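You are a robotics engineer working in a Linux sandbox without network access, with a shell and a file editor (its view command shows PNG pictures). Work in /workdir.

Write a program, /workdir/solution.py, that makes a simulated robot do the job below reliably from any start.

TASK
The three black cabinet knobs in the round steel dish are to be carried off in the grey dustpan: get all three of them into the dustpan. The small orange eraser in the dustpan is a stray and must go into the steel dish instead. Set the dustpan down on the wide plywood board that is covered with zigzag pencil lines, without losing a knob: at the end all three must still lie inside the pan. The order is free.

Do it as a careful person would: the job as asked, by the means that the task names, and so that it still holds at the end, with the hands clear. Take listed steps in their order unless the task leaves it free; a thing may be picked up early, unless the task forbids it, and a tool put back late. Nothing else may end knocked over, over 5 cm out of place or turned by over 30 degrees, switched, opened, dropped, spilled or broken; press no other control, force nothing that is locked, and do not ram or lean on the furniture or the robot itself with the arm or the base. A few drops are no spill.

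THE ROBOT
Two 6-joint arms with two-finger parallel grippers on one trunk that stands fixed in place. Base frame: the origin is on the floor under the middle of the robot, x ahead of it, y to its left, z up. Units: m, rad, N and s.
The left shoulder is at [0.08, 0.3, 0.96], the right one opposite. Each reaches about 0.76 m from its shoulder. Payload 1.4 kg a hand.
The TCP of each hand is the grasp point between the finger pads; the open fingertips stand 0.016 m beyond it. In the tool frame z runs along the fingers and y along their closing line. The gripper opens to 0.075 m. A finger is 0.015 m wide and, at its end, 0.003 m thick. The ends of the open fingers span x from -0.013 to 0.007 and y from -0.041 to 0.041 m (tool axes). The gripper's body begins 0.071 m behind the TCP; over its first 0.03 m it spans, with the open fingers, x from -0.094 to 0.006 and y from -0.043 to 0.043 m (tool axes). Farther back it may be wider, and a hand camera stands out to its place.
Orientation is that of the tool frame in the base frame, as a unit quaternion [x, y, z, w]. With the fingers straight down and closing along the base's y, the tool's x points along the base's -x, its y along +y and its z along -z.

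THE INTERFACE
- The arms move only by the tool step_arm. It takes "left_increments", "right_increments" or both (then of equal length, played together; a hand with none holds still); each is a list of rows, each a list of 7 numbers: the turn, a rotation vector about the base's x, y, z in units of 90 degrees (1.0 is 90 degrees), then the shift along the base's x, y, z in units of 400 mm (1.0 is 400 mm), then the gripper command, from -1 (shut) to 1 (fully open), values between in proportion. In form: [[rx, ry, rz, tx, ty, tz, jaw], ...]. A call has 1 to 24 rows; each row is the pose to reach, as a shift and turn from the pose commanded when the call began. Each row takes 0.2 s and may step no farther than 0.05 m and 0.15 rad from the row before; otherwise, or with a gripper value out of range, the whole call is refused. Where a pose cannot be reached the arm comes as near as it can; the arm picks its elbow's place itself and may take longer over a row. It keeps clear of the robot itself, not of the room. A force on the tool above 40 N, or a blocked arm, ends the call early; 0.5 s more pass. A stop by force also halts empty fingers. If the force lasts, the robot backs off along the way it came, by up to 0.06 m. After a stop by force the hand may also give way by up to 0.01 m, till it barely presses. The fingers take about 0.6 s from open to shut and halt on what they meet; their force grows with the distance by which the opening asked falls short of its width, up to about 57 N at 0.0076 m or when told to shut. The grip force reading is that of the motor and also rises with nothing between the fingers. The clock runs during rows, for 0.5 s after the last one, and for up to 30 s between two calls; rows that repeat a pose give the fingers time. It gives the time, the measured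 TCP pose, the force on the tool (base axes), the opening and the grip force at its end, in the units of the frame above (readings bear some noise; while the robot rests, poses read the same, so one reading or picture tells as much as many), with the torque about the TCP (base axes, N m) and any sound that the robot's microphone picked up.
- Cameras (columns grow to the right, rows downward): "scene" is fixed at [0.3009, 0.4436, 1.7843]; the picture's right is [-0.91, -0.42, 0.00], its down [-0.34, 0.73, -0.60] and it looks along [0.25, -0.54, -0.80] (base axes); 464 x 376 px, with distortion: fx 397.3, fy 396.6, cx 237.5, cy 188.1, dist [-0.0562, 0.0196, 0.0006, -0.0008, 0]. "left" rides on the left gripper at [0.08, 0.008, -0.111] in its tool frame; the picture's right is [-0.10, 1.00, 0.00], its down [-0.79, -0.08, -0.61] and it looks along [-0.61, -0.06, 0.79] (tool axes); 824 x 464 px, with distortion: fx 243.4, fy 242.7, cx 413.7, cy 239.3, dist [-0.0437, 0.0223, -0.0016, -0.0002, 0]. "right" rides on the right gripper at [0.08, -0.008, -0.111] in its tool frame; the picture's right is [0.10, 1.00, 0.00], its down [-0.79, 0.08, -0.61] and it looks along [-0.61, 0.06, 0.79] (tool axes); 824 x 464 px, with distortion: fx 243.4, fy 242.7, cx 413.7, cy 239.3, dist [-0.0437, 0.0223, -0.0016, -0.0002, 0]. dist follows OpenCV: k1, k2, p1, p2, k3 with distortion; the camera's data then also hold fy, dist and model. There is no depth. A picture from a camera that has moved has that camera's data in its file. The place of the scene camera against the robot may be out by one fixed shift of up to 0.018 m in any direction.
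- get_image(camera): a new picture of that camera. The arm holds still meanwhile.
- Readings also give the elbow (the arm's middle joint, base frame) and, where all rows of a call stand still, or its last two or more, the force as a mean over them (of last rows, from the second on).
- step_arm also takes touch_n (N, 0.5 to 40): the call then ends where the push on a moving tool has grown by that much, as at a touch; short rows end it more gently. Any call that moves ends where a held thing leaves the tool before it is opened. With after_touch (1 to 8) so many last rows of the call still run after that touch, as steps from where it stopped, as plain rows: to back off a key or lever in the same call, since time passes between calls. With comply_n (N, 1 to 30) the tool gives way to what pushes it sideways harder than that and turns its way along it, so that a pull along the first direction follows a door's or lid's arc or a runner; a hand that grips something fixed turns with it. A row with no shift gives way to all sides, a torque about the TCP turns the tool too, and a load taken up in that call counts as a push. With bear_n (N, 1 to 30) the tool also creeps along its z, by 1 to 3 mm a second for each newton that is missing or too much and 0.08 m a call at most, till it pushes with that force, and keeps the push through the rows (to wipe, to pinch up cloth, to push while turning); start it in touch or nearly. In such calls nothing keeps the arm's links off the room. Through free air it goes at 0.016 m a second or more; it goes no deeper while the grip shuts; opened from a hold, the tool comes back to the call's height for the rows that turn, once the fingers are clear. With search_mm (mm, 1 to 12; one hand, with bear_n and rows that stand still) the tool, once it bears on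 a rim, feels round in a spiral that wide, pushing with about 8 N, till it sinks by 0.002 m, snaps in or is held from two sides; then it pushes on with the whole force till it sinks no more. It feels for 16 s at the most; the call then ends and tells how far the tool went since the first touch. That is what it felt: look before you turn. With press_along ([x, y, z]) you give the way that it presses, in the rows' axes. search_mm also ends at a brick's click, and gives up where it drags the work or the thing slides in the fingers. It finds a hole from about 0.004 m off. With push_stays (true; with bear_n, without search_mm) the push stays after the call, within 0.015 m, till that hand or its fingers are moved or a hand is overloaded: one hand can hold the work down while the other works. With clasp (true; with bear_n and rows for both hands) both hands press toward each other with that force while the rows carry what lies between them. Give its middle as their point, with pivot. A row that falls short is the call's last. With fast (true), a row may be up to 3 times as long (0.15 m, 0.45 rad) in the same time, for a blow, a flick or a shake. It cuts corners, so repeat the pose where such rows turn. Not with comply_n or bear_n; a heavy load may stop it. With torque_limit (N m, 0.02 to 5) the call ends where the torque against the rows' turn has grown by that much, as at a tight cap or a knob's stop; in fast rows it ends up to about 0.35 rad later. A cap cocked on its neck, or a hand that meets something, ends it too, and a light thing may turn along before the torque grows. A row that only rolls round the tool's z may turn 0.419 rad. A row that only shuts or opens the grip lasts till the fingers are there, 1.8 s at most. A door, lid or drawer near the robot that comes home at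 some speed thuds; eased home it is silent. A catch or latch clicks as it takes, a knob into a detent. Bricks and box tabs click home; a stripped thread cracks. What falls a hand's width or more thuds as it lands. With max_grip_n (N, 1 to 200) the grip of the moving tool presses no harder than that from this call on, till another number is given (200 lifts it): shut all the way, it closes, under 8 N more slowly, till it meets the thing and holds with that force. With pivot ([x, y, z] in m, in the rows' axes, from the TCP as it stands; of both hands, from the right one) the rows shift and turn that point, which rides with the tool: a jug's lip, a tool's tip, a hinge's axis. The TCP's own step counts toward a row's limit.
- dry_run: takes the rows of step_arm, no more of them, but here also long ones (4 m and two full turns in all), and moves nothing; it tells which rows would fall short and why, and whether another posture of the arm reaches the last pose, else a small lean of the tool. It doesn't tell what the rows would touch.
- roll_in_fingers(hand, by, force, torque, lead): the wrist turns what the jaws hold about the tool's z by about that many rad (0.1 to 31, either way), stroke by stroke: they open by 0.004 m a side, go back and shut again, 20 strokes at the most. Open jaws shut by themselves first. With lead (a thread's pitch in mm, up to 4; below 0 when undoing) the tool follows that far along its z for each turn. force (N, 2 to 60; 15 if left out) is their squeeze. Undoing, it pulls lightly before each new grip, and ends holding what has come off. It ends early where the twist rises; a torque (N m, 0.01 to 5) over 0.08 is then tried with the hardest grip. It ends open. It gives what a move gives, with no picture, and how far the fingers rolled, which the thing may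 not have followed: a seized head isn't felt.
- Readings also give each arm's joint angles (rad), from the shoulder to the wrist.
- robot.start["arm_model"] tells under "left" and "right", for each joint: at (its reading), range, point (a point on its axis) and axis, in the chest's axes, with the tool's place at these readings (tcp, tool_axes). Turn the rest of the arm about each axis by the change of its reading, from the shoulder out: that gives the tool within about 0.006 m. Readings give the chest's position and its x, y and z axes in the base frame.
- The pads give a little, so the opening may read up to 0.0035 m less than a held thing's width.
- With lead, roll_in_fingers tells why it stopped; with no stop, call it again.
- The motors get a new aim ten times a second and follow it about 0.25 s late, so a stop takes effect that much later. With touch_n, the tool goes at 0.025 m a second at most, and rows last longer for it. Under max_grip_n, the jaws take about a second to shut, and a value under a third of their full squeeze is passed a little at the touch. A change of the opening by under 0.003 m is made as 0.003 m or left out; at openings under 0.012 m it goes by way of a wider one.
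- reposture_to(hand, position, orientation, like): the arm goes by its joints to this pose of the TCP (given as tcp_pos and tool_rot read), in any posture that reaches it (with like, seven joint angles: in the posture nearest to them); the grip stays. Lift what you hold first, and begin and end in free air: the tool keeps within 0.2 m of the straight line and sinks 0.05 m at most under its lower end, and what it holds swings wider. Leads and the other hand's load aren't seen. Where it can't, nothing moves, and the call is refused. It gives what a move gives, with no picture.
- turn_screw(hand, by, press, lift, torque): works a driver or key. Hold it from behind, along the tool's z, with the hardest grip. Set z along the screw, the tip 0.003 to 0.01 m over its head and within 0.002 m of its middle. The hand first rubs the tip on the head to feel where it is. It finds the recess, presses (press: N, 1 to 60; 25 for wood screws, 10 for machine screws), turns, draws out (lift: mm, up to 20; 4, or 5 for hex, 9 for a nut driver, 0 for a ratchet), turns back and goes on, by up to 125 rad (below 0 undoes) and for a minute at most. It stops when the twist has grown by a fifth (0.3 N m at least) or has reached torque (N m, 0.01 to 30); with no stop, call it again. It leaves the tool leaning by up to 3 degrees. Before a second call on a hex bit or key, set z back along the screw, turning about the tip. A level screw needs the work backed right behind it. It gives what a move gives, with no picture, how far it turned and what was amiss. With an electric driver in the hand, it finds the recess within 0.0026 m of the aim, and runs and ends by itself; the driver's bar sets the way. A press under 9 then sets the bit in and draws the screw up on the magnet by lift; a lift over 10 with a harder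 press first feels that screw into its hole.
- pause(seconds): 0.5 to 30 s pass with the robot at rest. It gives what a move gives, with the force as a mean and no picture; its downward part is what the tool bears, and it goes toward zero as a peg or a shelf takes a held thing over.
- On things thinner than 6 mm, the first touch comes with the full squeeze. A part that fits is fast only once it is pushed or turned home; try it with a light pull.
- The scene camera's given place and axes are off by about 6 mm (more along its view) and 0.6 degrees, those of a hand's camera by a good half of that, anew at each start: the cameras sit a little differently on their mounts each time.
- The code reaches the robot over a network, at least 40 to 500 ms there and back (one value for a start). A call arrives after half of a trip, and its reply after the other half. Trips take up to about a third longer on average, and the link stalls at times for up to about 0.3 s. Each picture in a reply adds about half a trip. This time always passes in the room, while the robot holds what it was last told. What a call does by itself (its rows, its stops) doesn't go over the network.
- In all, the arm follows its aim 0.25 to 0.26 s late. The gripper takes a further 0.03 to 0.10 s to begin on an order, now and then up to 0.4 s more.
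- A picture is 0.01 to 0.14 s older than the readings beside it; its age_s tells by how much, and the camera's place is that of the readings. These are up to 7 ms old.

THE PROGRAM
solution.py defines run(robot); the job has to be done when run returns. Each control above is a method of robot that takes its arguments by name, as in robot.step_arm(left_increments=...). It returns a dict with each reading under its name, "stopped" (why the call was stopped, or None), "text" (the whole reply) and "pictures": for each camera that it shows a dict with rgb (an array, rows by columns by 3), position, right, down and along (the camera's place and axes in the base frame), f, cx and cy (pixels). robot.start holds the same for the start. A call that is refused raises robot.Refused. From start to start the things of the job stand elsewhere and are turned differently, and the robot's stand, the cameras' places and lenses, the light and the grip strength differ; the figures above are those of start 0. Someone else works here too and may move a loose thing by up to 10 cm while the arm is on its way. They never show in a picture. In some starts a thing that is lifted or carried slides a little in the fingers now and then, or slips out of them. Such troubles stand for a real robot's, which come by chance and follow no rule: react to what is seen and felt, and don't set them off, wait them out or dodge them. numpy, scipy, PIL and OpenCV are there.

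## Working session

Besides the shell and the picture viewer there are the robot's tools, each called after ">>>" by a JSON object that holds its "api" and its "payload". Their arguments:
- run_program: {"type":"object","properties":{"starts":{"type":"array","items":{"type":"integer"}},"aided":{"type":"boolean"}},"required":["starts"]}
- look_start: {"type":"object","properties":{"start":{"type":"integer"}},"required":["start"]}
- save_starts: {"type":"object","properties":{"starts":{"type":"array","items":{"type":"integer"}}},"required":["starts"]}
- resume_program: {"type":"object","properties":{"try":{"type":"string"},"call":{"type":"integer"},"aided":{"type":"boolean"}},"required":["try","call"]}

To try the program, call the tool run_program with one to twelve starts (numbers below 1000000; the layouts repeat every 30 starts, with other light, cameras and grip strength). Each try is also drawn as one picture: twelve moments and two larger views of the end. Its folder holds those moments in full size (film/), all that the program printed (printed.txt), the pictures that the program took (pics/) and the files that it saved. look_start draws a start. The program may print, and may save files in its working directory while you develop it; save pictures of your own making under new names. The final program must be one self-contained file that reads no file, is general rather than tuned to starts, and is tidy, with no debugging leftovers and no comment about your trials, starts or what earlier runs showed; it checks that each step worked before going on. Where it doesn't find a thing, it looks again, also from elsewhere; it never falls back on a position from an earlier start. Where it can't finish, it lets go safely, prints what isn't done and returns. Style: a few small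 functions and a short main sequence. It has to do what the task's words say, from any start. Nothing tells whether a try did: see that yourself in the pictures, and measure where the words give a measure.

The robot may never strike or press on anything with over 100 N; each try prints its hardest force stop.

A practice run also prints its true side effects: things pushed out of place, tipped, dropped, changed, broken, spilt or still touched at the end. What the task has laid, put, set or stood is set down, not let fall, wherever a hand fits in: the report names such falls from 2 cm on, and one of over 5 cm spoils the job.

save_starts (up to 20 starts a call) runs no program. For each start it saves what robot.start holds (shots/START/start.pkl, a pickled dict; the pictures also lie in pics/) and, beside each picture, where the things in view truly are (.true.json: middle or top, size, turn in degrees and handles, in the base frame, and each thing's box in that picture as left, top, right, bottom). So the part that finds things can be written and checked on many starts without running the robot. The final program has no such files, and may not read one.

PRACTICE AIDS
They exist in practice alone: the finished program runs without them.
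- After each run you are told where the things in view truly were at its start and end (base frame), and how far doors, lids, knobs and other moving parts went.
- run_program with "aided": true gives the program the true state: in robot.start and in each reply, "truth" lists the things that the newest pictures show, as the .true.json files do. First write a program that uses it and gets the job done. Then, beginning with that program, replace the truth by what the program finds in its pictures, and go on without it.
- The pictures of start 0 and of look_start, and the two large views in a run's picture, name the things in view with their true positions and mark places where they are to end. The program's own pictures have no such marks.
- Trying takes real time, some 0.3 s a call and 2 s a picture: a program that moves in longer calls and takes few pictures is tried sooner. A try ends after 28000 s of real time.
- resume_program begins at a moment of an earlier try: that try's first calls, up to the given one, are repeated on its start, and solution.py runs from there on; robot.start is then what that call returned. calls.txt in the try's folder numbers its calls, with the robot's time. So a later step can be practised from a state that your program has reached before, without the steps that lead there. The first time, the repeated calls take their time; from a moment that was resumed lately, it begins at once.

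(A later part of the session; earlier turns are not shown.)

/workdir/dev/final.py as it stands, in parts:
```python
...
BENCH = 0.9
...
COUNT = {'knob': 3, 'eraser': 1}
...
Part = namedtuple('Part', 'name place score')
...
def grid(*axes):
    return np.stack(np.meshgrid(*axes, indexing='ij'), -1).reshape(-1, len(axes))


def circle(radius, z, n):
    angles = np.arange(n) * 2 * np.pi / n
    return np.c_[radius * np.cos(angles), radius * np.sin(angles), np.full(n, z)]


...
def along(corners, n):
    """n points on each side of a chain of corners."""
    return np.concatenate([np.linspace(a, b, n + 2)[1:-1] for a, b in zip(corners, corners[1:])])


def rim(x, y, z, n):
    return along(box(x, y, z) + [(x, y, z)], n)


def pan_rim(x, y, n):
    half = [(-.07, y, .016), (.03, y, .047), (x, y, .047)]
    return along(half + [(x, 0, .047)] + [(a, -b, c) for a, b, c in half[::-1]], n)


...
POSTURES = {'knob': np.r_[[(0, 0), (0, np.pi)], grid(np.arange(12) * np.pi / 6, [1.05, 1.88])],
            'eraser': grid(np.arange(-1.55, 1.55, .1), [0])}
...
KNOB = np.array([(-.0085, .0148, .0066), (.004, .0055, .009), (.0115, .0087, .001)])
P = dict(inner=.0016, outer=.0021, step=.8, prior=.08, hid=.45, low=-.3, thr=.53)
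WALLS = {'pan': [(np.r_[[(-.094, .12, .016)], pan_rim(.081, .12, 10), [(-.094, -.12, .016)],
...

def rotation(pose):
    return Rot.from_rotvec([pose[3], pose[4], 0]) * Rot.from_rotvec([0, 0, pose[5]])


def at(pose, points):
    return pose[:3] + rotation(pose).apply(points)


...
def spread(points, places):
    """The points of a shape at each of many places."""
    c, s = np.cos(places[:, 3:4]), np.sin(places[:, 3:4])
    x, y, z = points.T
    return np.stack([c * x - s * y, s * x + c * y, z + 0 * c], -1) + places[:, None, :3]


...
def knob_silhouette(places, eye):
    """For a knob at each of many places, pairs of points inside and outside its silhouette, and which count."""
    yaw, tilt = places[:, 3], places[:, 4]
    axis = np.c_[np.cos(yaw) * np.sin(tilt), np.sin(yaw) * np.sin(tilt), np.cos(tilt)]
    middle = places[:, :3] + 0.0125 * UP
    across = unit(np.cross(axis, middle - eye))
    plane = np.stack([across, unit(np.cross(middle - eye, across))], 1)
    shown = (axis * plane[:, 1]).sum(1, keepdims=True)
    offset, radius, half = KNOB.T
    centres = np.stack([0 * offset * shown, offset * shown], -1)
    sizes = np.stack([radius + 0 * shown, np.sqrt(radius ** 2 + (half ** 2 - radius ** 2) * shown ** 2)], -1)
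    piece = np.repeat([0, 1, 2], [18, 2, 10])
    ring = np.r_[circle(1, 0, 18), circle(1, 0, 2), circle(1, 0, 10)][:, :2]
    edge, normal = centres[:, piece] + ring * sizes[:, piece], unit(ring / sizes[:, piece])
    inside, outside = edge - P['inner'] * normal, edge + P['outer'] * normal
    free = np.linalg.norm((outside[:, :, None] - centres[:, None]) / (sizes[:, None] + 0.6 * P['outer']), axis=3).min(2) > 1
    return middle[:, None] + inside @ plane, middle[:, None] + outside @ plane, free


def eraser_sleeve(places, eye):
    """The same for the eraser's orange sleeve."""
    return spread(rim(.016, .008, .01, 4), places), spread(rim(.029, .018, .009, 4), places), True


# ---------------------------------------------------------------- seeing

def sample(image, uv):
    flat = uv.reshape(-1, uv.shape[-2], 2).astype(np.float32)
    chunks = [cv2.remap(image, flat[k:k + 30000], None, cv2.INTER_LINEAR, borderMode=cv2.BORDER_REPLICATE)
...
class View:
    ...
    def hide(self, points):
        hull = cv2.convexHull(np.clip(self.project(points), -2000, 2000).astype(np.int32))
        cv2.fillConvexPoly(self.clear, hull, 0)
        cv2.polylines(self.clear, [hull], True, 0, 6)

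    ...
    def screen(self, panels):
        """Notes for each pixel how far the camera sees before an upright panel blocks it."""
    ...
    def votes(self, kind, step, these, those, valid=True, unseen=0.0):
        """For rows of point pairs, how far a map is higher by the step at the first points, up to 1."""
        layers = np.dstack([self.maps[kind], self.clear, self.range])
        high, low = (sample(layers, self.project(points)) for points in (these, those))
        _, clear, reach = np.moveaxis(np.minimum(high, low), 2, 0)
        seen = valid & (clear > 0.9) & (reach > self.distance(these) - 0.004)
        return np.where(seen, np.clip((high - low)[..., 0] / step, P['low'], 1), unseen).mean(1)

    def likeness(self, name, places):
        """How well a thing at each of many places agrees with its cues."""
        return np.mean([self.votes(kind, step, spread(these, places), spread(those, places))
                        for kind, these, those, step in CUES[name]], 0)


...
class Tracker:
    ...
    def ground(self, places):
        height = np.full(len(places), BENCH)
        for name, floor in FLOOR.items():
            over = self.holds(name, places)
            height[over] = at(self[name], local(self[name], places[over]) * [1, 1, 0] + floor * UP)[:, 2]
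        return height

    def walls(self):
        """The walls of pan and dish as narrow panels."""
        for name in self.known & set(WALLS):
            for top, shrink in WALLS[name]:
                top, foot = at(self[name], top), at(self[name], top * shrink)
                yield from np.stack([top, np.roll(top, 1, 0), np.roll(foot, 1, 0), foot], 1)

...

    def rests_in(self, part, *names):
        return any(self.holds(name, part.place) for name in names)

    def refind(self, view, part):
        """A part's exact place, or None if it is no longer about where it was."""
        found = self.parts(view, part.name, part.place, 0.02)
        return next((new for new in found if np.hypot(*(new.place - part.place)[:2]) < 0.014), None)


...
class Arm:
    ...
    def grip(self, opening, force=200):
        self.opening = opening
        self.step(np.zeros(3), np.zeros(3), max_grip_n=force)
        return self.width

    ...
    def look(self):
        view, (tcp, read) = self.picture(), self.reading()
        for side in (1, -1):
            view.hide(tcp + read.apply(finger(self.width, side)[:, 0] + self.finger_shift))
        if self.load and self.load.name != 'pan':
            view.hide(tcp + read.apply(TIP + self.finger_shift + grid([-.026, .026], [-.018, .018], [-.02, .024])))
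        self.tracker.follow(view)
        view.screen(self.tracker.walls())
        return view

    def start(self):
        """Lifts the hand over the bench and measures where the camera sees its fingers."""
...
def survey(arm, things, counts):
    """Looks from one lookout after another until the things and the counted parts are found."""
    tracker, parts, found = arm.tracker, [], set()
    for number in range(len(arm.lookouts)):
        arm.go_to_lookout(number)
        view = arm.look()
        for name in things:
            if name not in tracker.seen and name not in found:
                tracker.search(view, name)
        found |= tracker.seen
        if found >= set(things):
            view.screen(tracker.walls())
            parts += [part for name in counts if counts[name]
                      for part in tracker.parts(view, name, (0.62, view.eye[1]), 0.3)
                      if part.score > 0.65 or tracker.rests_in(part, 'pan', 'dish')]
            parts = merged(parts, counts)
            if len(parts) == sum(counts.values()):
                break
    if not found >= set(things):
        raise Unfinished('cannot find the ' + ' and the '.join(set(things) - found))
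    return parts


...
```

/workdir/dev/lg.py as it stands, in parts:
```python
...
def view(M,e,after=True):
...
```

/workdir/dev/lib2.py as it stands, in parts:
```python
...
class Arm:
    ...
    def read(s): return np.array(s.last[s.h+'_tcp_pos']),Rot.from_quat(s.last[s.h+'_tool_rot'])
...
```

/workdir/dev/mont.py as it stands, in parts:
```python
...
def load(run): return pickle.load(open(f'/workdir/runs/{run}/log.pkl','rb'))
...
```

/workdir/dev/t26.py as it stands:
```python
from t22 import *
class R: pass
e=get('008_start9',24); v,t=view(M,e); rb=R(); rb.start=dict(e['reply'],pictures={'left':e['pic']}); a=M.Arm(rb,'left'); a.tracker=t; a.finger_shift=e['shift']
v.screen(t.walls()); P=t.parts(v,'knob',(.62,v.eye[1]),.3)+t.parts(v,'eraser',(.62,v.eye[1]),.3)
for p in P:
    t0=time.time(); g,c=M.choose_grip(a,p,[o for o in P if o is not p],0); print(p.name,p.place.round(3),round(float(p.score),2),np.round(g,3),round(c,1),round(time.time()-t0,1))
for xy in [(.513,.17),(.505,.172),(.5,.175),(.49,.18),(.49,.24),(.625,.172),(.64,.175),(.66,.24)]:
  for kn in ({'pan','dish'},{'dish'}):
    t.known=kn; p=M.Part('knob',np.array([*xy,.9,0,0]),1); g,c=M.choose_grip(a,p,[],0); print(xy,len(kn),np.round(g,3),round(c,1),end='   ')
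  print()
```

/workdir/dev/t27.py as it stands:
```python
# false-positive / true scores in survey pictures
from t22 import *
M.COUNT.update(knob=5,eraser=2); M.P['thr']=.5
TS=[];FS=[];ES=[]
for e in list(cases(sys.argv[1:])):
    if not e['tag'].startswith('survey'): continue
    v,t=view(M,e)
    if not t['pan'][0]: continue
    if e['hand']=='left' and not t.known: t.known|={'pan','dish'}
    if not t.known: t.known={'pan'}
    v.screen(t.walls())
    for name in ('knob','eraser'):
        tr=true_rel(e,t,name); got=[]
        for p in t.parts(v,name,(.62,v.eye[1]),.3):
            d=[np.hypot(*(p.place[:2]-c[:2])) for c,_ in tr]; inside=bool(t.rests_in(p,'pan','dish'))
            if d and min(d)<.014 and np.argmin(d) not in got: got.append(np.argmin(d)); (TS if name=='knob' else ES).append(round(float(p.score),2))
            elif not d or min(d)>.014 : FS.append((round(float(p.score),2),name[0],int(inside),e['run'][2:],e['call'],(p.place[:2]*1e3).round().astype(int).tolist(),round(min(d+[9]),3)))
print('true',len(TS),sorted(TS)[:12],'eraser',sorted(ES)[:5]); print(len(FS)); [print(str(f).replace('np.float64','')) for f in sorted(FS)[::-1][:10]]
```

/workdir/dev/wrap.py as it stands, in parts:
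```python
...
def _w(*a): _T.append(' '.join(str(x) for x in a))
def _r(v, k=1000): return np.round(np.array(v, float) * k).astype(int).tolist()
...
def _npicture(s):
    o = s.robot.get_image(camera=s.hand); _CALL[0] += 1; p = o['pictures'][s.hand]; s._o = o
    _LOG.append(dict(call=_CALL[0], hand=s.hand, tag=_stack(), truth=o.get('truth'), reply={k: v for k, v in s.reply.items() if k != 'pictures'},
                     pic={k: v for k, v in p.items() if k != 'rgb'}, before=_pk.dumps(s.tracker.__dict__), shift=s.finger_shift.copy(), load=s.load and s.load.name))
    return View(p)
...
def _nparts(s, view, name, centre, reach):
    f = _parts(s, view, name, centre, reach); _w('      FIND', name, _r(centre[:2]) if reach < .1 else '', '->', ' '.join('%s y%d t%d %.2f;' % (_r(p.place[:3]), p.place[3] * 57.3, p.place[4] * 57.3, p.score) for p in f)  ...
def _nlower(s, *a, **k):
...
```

```bash
cd /workdir; python - <<'EOF'
s=open('dev/final.py').read()
def rep(a,b,n=1):
    global s
    assert s.count(a)==n,(a,s.count(a))
    s=s.replace(a,b)
def between(a,b,new):
    global s
    i=s.index(a); j=s.index(b,i) if b else len(s); s=s[:i]+new+s[j:]
between("P = dict(","WALLS = ","")
between("WALLS = ","\n\ndef rotation",'''# The top edge of a container's walls, and the factors that give their foot.
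WALLS = {'pan': (np.r_[pan_rim(.081, .12, 10), along([(-.094, -.13, .016), (-.094, .13, .016)], 12)], [1, 1, 0]),
         'dish': (circle(.0735, .041, 40), [.82, .82, 0])}
''')
rep("edge - P['inner'] * normal, edge + P['outer'] * normal","edge - 0.0016 * normal, edge + 0.0021 * normal")
rep("(sizes[:, None] + 0.6 * P['outer'])","(sizes[:, None] + 0.0013)")
rep("P['low']","-0.3")
between("            for top, shrink in WALLS[name]:","    def rests_in",'''            top, foot = (at(self[name], WALLS[name][0] * factor) for factor in (1, WALLS[name][1]))
            yield from np.stack([top, np.roll(top, 1, 0), np.roll(foot, 1, 0), foot], 1)

    def places(self, view, name, centre, reach):
        """Places about a centre, clear of walls, where a spot of a part's colour shows; each in every posture."""
        spots = grid(*(centre[k] + np.arange(-reach[k], reach[k], 0.002) for k in (0, 1)), [BENCH], [0])
        spots[:, 2] = self.ground(spots)
        spots = spots[np.argsort(-view.likeness(name, spots))[:max(300, len(spots) // 50)], :3]
        spots = spots[cdist(spots[:, :2], np.array([*self.walls()])[:, 3, :2]).min(1) > 0.0115]
        return np.c_[np.repeat(spots, len(POSTURES[name]), 0), np.tile(POSTURES[name], (len(spots), 1))]

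    def parts(self, view, name, centre, reach):
        """The knobs, or the eraser, that the picture shows; each one found hides what lies behind it."""
        kind, step, shape, least = MARKS[name]
        view.screen(self.walls())
        places, found = self.places(view, name, centre, reach), []
        pairs = shape(places, view.eye)
        while len(places) and len(found) < COUNT[name]:
            scores = view.votes(kind, step, *pairs, unseen=0.45) - 0.08 * (places[:, 4] > 0)
            k = scores.argmax()
            if scores[k] < least:
                break
            near = (abs(places - places[k]) < [.008, .008, .002, .6, .1]).all(1)
            found.append(Part(name, np.average(places, 0, near * (scores - scores[k] + 0.08).clip(0)), scores[k]))
            view.hide(pairs[0][k])
        return found

''')
rep("found = self.parts(view, part.name, part.place, 0.02)","found = self.parts(view, part.name, part.place, (0.02, 0.02))")
rep("""spread(rim(.029, .018, .009, 4), places), True

""","""spread(rim(.029, .018, .009, 4), places), True


# For each small part: the map and step that mark it, its shape, and the least score that counts as a sighting.
MARKS = {'knob': ('black', .8, knob_silhouette, .52), 'eraser': ('orange', .35, eraser_sleeve, .63)}

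""")
rep("""        view.screen(self.tracker.walls())
""","")
between("        if found >= set(things):\n            view.screen","            parts = merged",'''        if tracker.seen and found >= set(things):
            parts += [part for name in counts if counts[name]
                      for part in tracker.parts(view, name, (0.65, view.eye[1]), (0.18, 0.32))]
''')
open('dev/final.py','w').write(s)
s=open('dev/wrap.py').read()
rep("if reach < .1 else","if reach[0] < .1 else")
open('dev/wrap.py','w').write(s)
EOF
cat > dev/drop.py <<'EOF'


# ======================= dev experiment: let a part fall while crossing the gap =======================
_cross = cross_gap; _DROPS = []
class _Spoiler:
    def __init__(s, robot, rng): s.robot, s.n, s.rng = robot, 0, rng
    def __getattr__(s, k): return getattr(s.robot, k)
    def step_arm(s, **kw):
        s.n += 1
        if s.n == 2:
            rows = kw['left_increments']; first = s.rng.uniform(-1, .3)
            for k, r in enumerate(rows): r[6] = -1 if k == 0 else first if k == 1 else .5
        return s.robot.step_arm(**kw)
def cross_gap(arm, home):
    seed = int(arm.robot.start['pictures']['left']['rgb'].sum()); _DROPS.append(home)
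    if len(_DROPS) not in (1 + seed % 2, 3 + seed // 2 % 2): return _cross(arm, home)
    name, robot = arm.load.name, arm.robot; arm.robot = _Spoiler(robot, np.random.default_rng(seed + len(_DROPS)))
    _cross(arm, home); arm.robot = robot; _w('TEST DROP'); arm.grip(0)
    o = _npicture(arm) and arm._o; print('TEST DROP', name, [(_r(np.array(t['centre']) - arm.tracker['dish'][:3]), t['tilt']) for t in o['truth'] if name in t['name']])
EOF
cat dev/final.py dev/wrap.py dev/drop.py > solution.py; python -c "import solution"; cd dev; sed -i 's/(.62,v.eye\[1\]),.3)/(.65,v.eye[1]),(.18,.32))/g' t22.py t26.py t27.py; OMP_NUM_THREADS=1 python t26.py | head -4
```

```text
knob [0.544 0.216 0.914 0.    0.   ] 0.78 [0.9   0.    0.044 0.005] 1.9 0.3
knob [0.517 0.171 0.9   0.    0.   ] 0.78 [1.2   0.003 0.044 0.005] 13.4 0.2
knob [0.595 0.24  0.914 0.    0.   ] 0.7 [0.    0.    0.044 0.005] 0.0 0.3
eraser [ 0.594  0.101  0.903 -0.066  0.   ] 1.0 [0.    0.    0.037 0.007] 0.0 0.1
```

>>> {"api": "run_program", "payload": {"starts": [15,17,18,19,20,23], "aided": true}}

```text
start 15: the program ran to its end; ended at 262 s after 205 calls; force stops 0; side effects: knob was dropped, not set down; picture: runs/010_start15/film.png
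truly, at the start (base frame, m): cabinet knob middle [0.54, 0.215, 0.926], turned 0.0 degrees; dustpan middle [0.598, -0.02, 0.932], turned -180.0 degrees; cabinet knob middle [0.54, 0.165, 0.926], turned 0.0 degrees; eraser middle [0.6, 0.05, 0.909], turned 0.0 degrees; steel parts dish middle [0.565, 0.19, 0.921], turned 0.0 degrees; cabinet knob middle [0.59, 0.19, 0.926], turned 0.0 degrees; dustpan top [0.56, -0.02, 0.905], turned -180.0 degrees; penciled shelf panel middle [0.684, -0.413, 0.909], turned 2.0 degrees; vise handle middle [0.417, 0.7, 0.946], turned to -0.0 degrees (shut 0.0, open 360.0); second nail middle [0.798, -0.184, 0.958], slid to 0.0 (shut 0.0, open 0.026); vise jaw middle [0.526, 0.7, 0.961], slid to 0.05 (shut 0.0, open 0.08); first cleat screw middle [0.825, 0.223, 0.945], slid to 0.0 (shut 0.0, open 0.024); trim strip middle [0.795, -0.124, 0.941], turned -87.0 degrees; cleat middle [0.819, 0.153, 0.927], turned -95.0 degrees; pine batten middle [0.807, -0.12, 0.919], turned -94.0 degrees
truly, at the end (base frame, m): cabinet knob middle [0.708, -0.317, 0.934], turned 93.0 degrees; dustpan middle [0.702, -0.423, 0.95], turned 162.0 degrees; cabinet knob middle [0.7, -0.399, 0.934], turned -84.0 degrees; eraser middle [0.566, 0.19, 0.925], turned -11.0 degrees; steel parts dish middle [0.565, 0.19, 0.921], turned 0.0 degrees; cabinet knob middle [0.671, -0.415, 0.934], turned -7.0 degrees; dustpan top [0.666, -0.411, 0.923], turned 162.0 degrees; penciled shelf panel middle [0.684, -0.413, 0.909], turned 2.0 degrees; vise handle middle [0.417, 0.7, 0.946], turned to -0.0 degrees (shut 0.0, open 360.0); vise jaw middle [0.526, 0.7, 0.961], slid to 0.05 (shut 0.0, open 0.08); cordless drill chuck middle [0.848, 0.46, 1.102], turned to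 0.0 degrees (shut 0.0, open 360.0)
truly, parts that move: vise handle turns from 0 (shut) to 360 (open) degrees: -0 at the start, -0 to -0 on the way, -0 at the end; second nail slides from 0 (shut) to 26 (open) mm: 0 at the start, 0 to 0 on the way, 0 at the end; vise jaw slides from 0 (shut) to 80 (open) mm: 50 at the start, 50 to 50 on the way, 50 at the end; first cleat screw slides from 0 (shut) to 24 (open) mm: 0 at the start, 0 to 0 on the way, 0 at the end; second cleat screw slides from 0 (shut) to 24 (open) mm: 0 at the start, 0 to 0 on the way, 0 at the end; first nail slides from 0 (shut) to 26 (open) mm: 0 at the start, 0 to 0 on the way, 0 at the end; cordless drill chuck turns from 0 (shut) to 360 (open) degrees: 0 at the start, 0 to 0 on the way, 0 at the end; cordless drill trigger slides from 0 (shut) to 8 (open) mm: -0 at the start, -0 to -0 on the way, -0 at the end
TEST DROP knob [([-24, 28, 26], 0), ([-18, -149, 16], 108), ([26, 3, 26], 0)]
The knob slipped out of the fingers.
The knob slipped out of the fingers.
TEST DROP eraser [([-7, -109, 15], 90)]
The eraser slipped out of the fingers.
calls 205 real 336s lost 0 picks 6 backs 0 searches 4 far 2

start 17: the program ran to its end; ended at 182 s after 187 calls; force stops 0; side effects: knob was dropped, not set down; cabinet knob was let fall 6 cm into its place; picture: runs/010_start17/film.png
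truly, at the start (base frame, m): cabinet knob middle [0.54, 0.265, 0.926], turned 0.0 degrees; dustpan middle [0.598, 0.03, 0.932], turned -180.0 degrees; cabinet knob middle [0.54, 0.215, 0.926], turned 0.0 degrees; eraser middle [0.6, 0.1, 0.909], turned 0.0 degrees; steel parts dish middle [0.565, 0.24, 0.921], turned 0.0 degrees; cabinet knob middle [0.59, 0.24, 0.926], turned 0.0 degrees; dustpan top [0.56, 0.03, 0.905], turned -180.0 degrees; penciled shelf panel middle [0.627, -0.342, 0.909], turned -88.0 degrees; second nail middle [0.798, -0.134, 0.958], slid to 0.0 (shut 0.0, open 0.026)
truly, at the end (base frame, m): cabinet knob middle [0.625, -0.377, 0.934], turned -130.0 degrees; dustpan middle [0.647, -0.354, 0.95], turned 162.0 degrees; cabinet knob middle [0.648, -0.335, 0.934], turned -86.0 degrees; eraser middle [0.576, 0.238, 0.92], turned -8.0 degrees; steel parts dish middle [0.565, 0.24, 0.921], turned 0.0 degrees; cabinet knob middle [0.599, -0.342, 0.934], turned -41.0 degrees; dustpan top [0.611, -0.343, 0.923], turned 162.0 degrees; penciled shelf panel middle [0.627, -0.342, 0.909], turned -88.0 degrees; vise handle middle [0.417, 0.75, 0.946], turned to -0.0 degrees (shut 0.0, open 360.0); vise jaw middle [0.526, 0.75, 0.961], slid to 0.05 (shut 0.0, open 0.08)
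truly, parts that move: second nail slides from 0 (shut) to 26 (open) mm: 0 at the start, 0 to 0 on the way, 0 at the end; cordless drill chuck turns from 0 (shut) to 360 (open) degrees: 0 at the start, 0 to 0 on the way, 0 at the end; first cleat screw slides from 0 (shut) to 24 (open) mm: 0 at the start, 0 to 0 on the way, 0 at the end; second cleat screw slides from 0 (shut) to 24 (open) mm: 0 at the start, 0 to 0 on the way, 0 at the end; first nail slides from 0 (shut) to 26 (open) mm: 0 at the start, 0 to 0 on the way, 0 at the end; cordless drill trigger slides from 0 (shut) to 8 (open) mm: -0 at the start, -0 to -0 on the way, -0 at the end; cordless drill direction switch slides from -4 (shut) to 4 (open) mm: 4 at the start, 4 to 4 on the way, 4 at the end; vise handle turns from 0 (shut) to 360 (open) degrees: -0 at the start, -0 to -0 on the way, -0 at the end
TEST DROP knob [([17, -258, 16], 108), ([-24, -24, 26], 0), ([26, 1, 26], 0)]
The knob slipped out of the fingers.
TEST DROP eraser [([13, -109, 9], 0)]
The eraser slipped out of the fingers.
calls 187 real 256s lost 0 picks 5 backs 0 searches 4 far 0

start 18: the program ran to its end; ended at 571 s after 499 calls; force stops 0; side effects: none; picture: runs/010_start18/film.png
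truly, at the start (base frame, m): cabinet knob middle [0.54, 0.265, 0.926], turned 0.0 degrees; dustpan middle [0.598, 0.03, 0.932], turned -180.0 degrees; cabinet knob middle [0.54, 0.215, 0.926], turned 0.0 degrees; eraser middle [0.6, 0.1, 0.909], turned 0.0 degrees; steel parts dish middle [0.565, 0.24, 0.921], turned 0.0 degrees; cabinet knob middle [0.59, 0.24, 0.926], turned 0.0 degrees; dustpan top [0.56, 0.03, 0.905], turned -180.0 degrees; penciled shelf panel middle [0.612, -0.352, 0.909], turned 80.0 degrees; second nail middle [0.798, -0.134, 0.958], slid to 0.0 (shut 0.0, open 0.026)
truly, at the end (base frame, m): cabinet knob middle [0.605, -0.466, 0.939], turned 10.0 degrees; dustpan middle [0.686, -0.38, 0.95], turned 168.0 degrees; cabinet knob middle [0.663, -0.481, 0.934], turned -72.0 degrees; eraser middle [0.58, 0.239, 0.92], turned -5.0 degrees; steel parts dish middle [0.565, 0.24, 0.921], turned 0.0 degrees; cabinet knob middle [0.632, -0.474, 0.934], turned -47.0 degrees; dustpan top [0.649, -0.372, 0.923], turned 168.0 degrees; penciled shelf panel middle [0.612, -0.352, 0.909], turned 80.0 degrees; vise handle middle [0.417, 0.75, 0.946], turned to -0.0 degrees (shut 0.0, open 360.0); vise jaw middle [0.526, 0.75, 0.961], slid to 0.05 (shut 0.0, open 0.08)
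truly, parts that move: second nail slides from 0 (shut) to 26 (open) mm: 0 at the start, 0 to 0 on the way, 0 at the end; second cleat screw slides from 0 (shut) to 24 (open) mm: 0 at the start, 0 to 0 on the way, 0 at the end; first cleat screw slides from 0 (shut) to 24 (open) mm: 0 at the start, 0 to 0 on the way, 0 at the end; first nail slides from 0 (shut) to 26 (open) mm: 0 at the start, 0 to 0 on the way, 0 at the end; cordless drill chuck turns from 0 (shut) to 360 (open) degrees: 0 at the start, 0 to 0 on the way, 0 at the end; cordless drill trigger slides from 0 (shut) to 8 (open) mm: -0 at the start, -0 to -0 on the way, -0 at the end; vise handle turns from 0 (shut) to 360 (open) degrees: -0 at the start, -0 to -0 on the way, -0 at the end; vise jaw slides from 0 (shut) to 80 (open) mm: 50 at the start, 50 to 50 on the way, 50 at the end
TEST DROP knob [([9, -202, 16], 108), ([38, -213, 16], 0), ([22, -3, 26], 0)]
The knob slipped out of the fingers.
TEST DROP eraser [([-1, -109, 9], 0)]
The eraser slipped out of the fingers.
Not done: seen are 2 of 3 knobs in the dustpan and 1 of 1 eraser in the dish
calls 499 real 834s lost 6 picks 9 backs 3 searches 5 far 11

start 19: the program ran to its end; ended at 173 s after 185 calls; force stops 0; side effects: knob was dropped, not set down; picture: runs/010_start19/film.png
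truly, at the start (base frame, m): cabinet knob middle [0.54, 0.315, 0.926], turned 0.0 degrees; dustpan middle [0.598, 0.08, 0.932], turned -180.0 degrees; cabinet knob middle [0.54, 0.265, 0.926], turned 0.0 degrees; eraser middle [0.6, 0.15, 0.909], turned 0.0 degrees; steel parts dish middle [0.565, 0.29, 0.921], turned 0.0 degrees; cabinet knob middle [0.59, 0.29, 0.926], turned 0.0 degrees; dustpan top [0.56, 0.08, 0.905], turned -180.0 degrees; penciled shelf panel middle [0.575, -0.259, 0.909], turned -82.0 degrees; cleat middle [0.819, 0.253, 0.927], turned -95.0 degrees; first cleat screw middle [0.825, 0.323, 0.945], slid to 0.0 (shut 0.0, open 0.024); second cleat screw middle [0.812, 0.184, 0.945], slid to 0.0 (shut 0.0, open 0.024); shelf end middle [0.844, 0.26, 0.909], turned -84.0 degrees
truly, at the end (base frame, m): cabinet knob middle [0.568, -0.23, 0.934], turned -36.0 degrees; dustpan middle [0.595, -0.27, 0.95], turned 162.0 degrees; cabinet knob middle [0.601, -0.268, 0.934], turned -69.0 degrees; eraser middle [0.568, 0.287, 0.925], turned -1.0 degrees; steel parts dish middle [0.565, 0.29, 0.921], turned 0.0 degrees; cabinet knob middle [0.557, -0.26, 0.934], turned -41.0 degrees; dustpan top [0.559, -0.258, 0.923], turned 162.0 degrees; penciled shelf panel middle [0.575, -0.259, 0.909], turned -82.0 degrees; second nail middle [0.798, -0.084, 0.958], slid to 0.0 (shut 0.0, open 0.026); trim strip middle [0.795, -0.024, 0.941], turned -87.0 degrees; first cleat screw middle [0.825, 0.323, 0.945], slid to 0.0 (shut 0.0, open 0.024); pine batten middle [0.807, -0.02, 0.919], turned -94.0 degrees
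truly, parts that move: first cleat screw slides from 0 (shut) to 24 (open) mm: 0 at the start, 0 to 0 on the way, 0 at the end; second cleat screw slides from 0 (shut) to 24 (open) mm: 0 at the start, 0 to 0 on the way, 0 at the end; first nail slides from 0 (shut) to 26 (open) mm: 0 at the start, 0 to 0 on the way, 0 at the end; second nail slides from 0 (shut) to 26 (open) mm: 0 at the start, 0 to 0 on the way, 0 at the end; cordless drill chuck turns from 0 (shut) to 360 (open) degrees: 0 at the start, 0 to 0 on the way, 0 at the end
TEST DROP knob [([-25, -125, 16], 108), ([33, -209, 16], 0), ([20, -3, 26], 0)]
The knob slipped out of the fingers.
TEST DROP eraser [([2, -116, 15], 90)]
The eraser slipped out of the fingers.
calls 185 real 255s lost 0 picks 5 backs 0 searches 4 far 0

start 20: the program ran to its end; ended at 249 s after 202 calls; force stops 0; side effects: knob was dropped, not set down; cabinet knob was let fall 6 cm into its place; picture: runs/010_start20/film.png
truly, at the start (base frame, m): cabinet knob middle [0.54, 0.265, 0.926], turned 0.0 degrees; dustpan middle [0.598, 0.03, 0.932], turned -180.0 degrees; cabinet knob middle [0.54, 0.215, 0.926], turned 0.0 degrees; eraser middle [0.6, 0.1, 0.909], turned 0.0 degrees; steel parts dish middle [0.565, 0.24, 0.921], turned 0.0 degrees; cabinet knob middle [0.59, 0.24, 0.926], turned 0.0 degrees; dustpan top [0.56, 0.03, 0.905], turned -180.0 degrees; penciled shelf panel middle [0.591, -0.326, 0.909], turned 74.0 degrees; second nail middle [0.798, -0.134, 0.958], slid to 0.0 (shut 0.0, open 0.026)
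truly, at the end (base frame, m): cabinet knob middle [0.598, -0.323, 0.934], turned -34.0 degrees; dustpan middle [0.611, -0.339, 0.95], turned 162.0 degrees; cabinet knob middle [0.624, -0.234, 0.934], turned -20.0 degrees; eraser middle [0.577, 0.238, 0.92], turned -5.0 degrees; steel parts dish middle [0.565, 0.24, 0.921], turned 0.0 degrees; cabinet knob middle [0.566, -0.367, 0.934], turned -43.0 degrees; dustpan top [0.575, -0.328, 0.923], turned 162.0 degrees; penciled shelf panel middle [0.591, -0.326, 0.909], turned 74.0 degrees; vise handle middle [0.417, 0.75, 0.946], turned to -0.0 degrees (shut 0.0, open 360.0); vise jaw middle [0.526, 0.75, 0.961], slid to 0.05 (shut 0.0, open 0.08)
truly, parts that move: second nail slides from 0 (shut) to 26 (open) mm: 0 at the start, 0 to 0 on the way, 0 at the end; second cleat screw slides from 0 (shut) to 24 (open) mm: 0 at the start, 0 to 0 on the way, 0 at the end; first cleat screw slides from 0 (shut) to 24 (open) mm: 0 at the start, 0 to 0 on the way, 0 at the end; first nail slides from 0 (shut) to 26 (open) mm: 0 at the start, 0 to 0 on the way, 0 at the end; cordless drill chuck turns from 0 (shut) to 360 (open) degrees: 0 at the start, 0 to 0 on the way, 0 at the end; cordless drill trigger slides from 0 (shut) to 8 (open) mm: -0 at the start, -0 to -0 on the way, -0 at the end; vise jaw slides from 0 (shut) to 80 (open) mm: 50 at the start, 50 to 50 on the way, 50 at the end; vise handle turns from 0 (shut) to 360 (open) degrees: -0 at the start, -0 to -0 on the way, -0 at the end
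TEST DROP knob [([-26, 30, 26], 0), ([-5, -41, 26], 0), ([24, 5, 26], 0)]
The knob slipped out of the fingers.
TEST DROP knob [([11, -200, 16], 0), ([15, -108, 16], 108), ([20, -3, 26], 0)]
The knob slipped out of the fingers.
calls 202 real 325s lost 0 picks 5 backs 0 searches 4 far 2

start 23: the program ran to its end; ended at 194 s after 199 calls; force stops 0; side effects: knob was dropped, not set down; cabinet knob was let fall 6 cm into its place; picture: runs/010_start23/film.png
truly, at the start (base frame, m): cabinet knob middle [0.54, 0.265, 0.926], turned 0.0 degrees; dustpan middle [0.598, 0.03, 0.932], turned -180.0 degrees; cabinet knob middle [0.54, 0.215, 0.926], turned 0.0 degrees; eraser middle [0.6, 0.1, 0.909], turned 0.0 degrees; steel parts dish middle [0.565, 0.24, 0.921], turned 0.0 degrees; cabinet knob middle [0.59, 0.24, 0.926], turned 0.0 degrees; dustpan top [0.56, 0.03, 0.905], turned -180.0 degrees; penciled shelf panel middle [0.657, -0.358, 0.909], turned -13.0 degrees; second nail middle [0.798, -0.134, 0.958], slid to 0.0 (shut 0.0, open 0.026)
truly, at the end (base frame, m): cabinet knob middle [0.655, -0.363, 0.934], turned 0.0 degrees; dustpan middle [0.679, -0.372, 0.95], turned 163.0 degrees; cabinet knob middle [0.602, -0.305, 0.935], turned -100.0 degrees; eraser middle [0.579, 0.237, 0.92], turned -6.0 degrees; steel parts dish middle [0.565, 0.24, 0.921], turned 0.0 degrees; cabinet knob middle [0.605, -0.374, 0.934], turned -43.0 degrees; dustpan top [0.643, -0.36, 0.923], turned 163.0 degrees; penciled shelf panel middle [0.657, -0.358, 0.909], turned -13.0 degrees; vise jaw middle [0.526, 0.75, 0.961], slid to 0.05 (shut 0.0, open 0.08)
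truly, parts that move: second nail slides from 0 (shut) to 26 (open) mm: 0 at the start, 0 to 0 on the way, 0 at the end; second cleat screw slides from 0 (shut) to 24 (open) mm: 0 at the start, 0 to 0 on the way, 0 at the end; first cleat screw slides from 0 (shut) to 24 (open) mm: 0 at the start, 0 to 0 on the way, 0 at the end; first nail slides from 0 (shut) to 26 (open) mm: 0 at the start, 0 to 0 on the way, 0 at the end; cordless drill chuck turns from 0 (shut) to 360 (open) degrees: 0 at the start, 0 to 0 on the way, 0 at the end; cordless drill trigger slides from 0 (shut) to 8 (open) mm: -0 at the start, -0 to -0 on the way, -0 at the end; cordless drill direction switch slides from -4 (shut) to 4 (open) mm: 4 at the start, 4 to 4 on the way, 4 at the end; vise handle turns from 0 (shut) to 360 (open) degrees: -0 at the start, -0 to -0 on the way, -0 at the end
TEST DROP knob [([-25, 27, 26], 0), ([-61, -168, 17], 0), ([25, 2, 26], 0)]
The knob slipped out of the fingers.
TEST DROP eraser [([15, -123, 9], 0)]
The eraser slipped out of the fingers.
calls 199 real 277s lost 0 picks 5 backs 0 searches 4 far 2
```

```bash
cd /workdir; wc -l dev/final.py; ls runs | tail -30
```

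```text
952 dev/final.py
006_start21
006_start22
006_start5
006_start7
006_start8
007_start0
007_start1
007_start21
008_start11
008_start12
008_start13
008_start15
008_start16
008_start17
008_start2
008_start3
008_start4
008_start5
008_start6
008_start9
009_start15
009_start3
009_start5
009_start9
010_start15
010_start17
010_start18
010_start19
010_start20
010_start23
```

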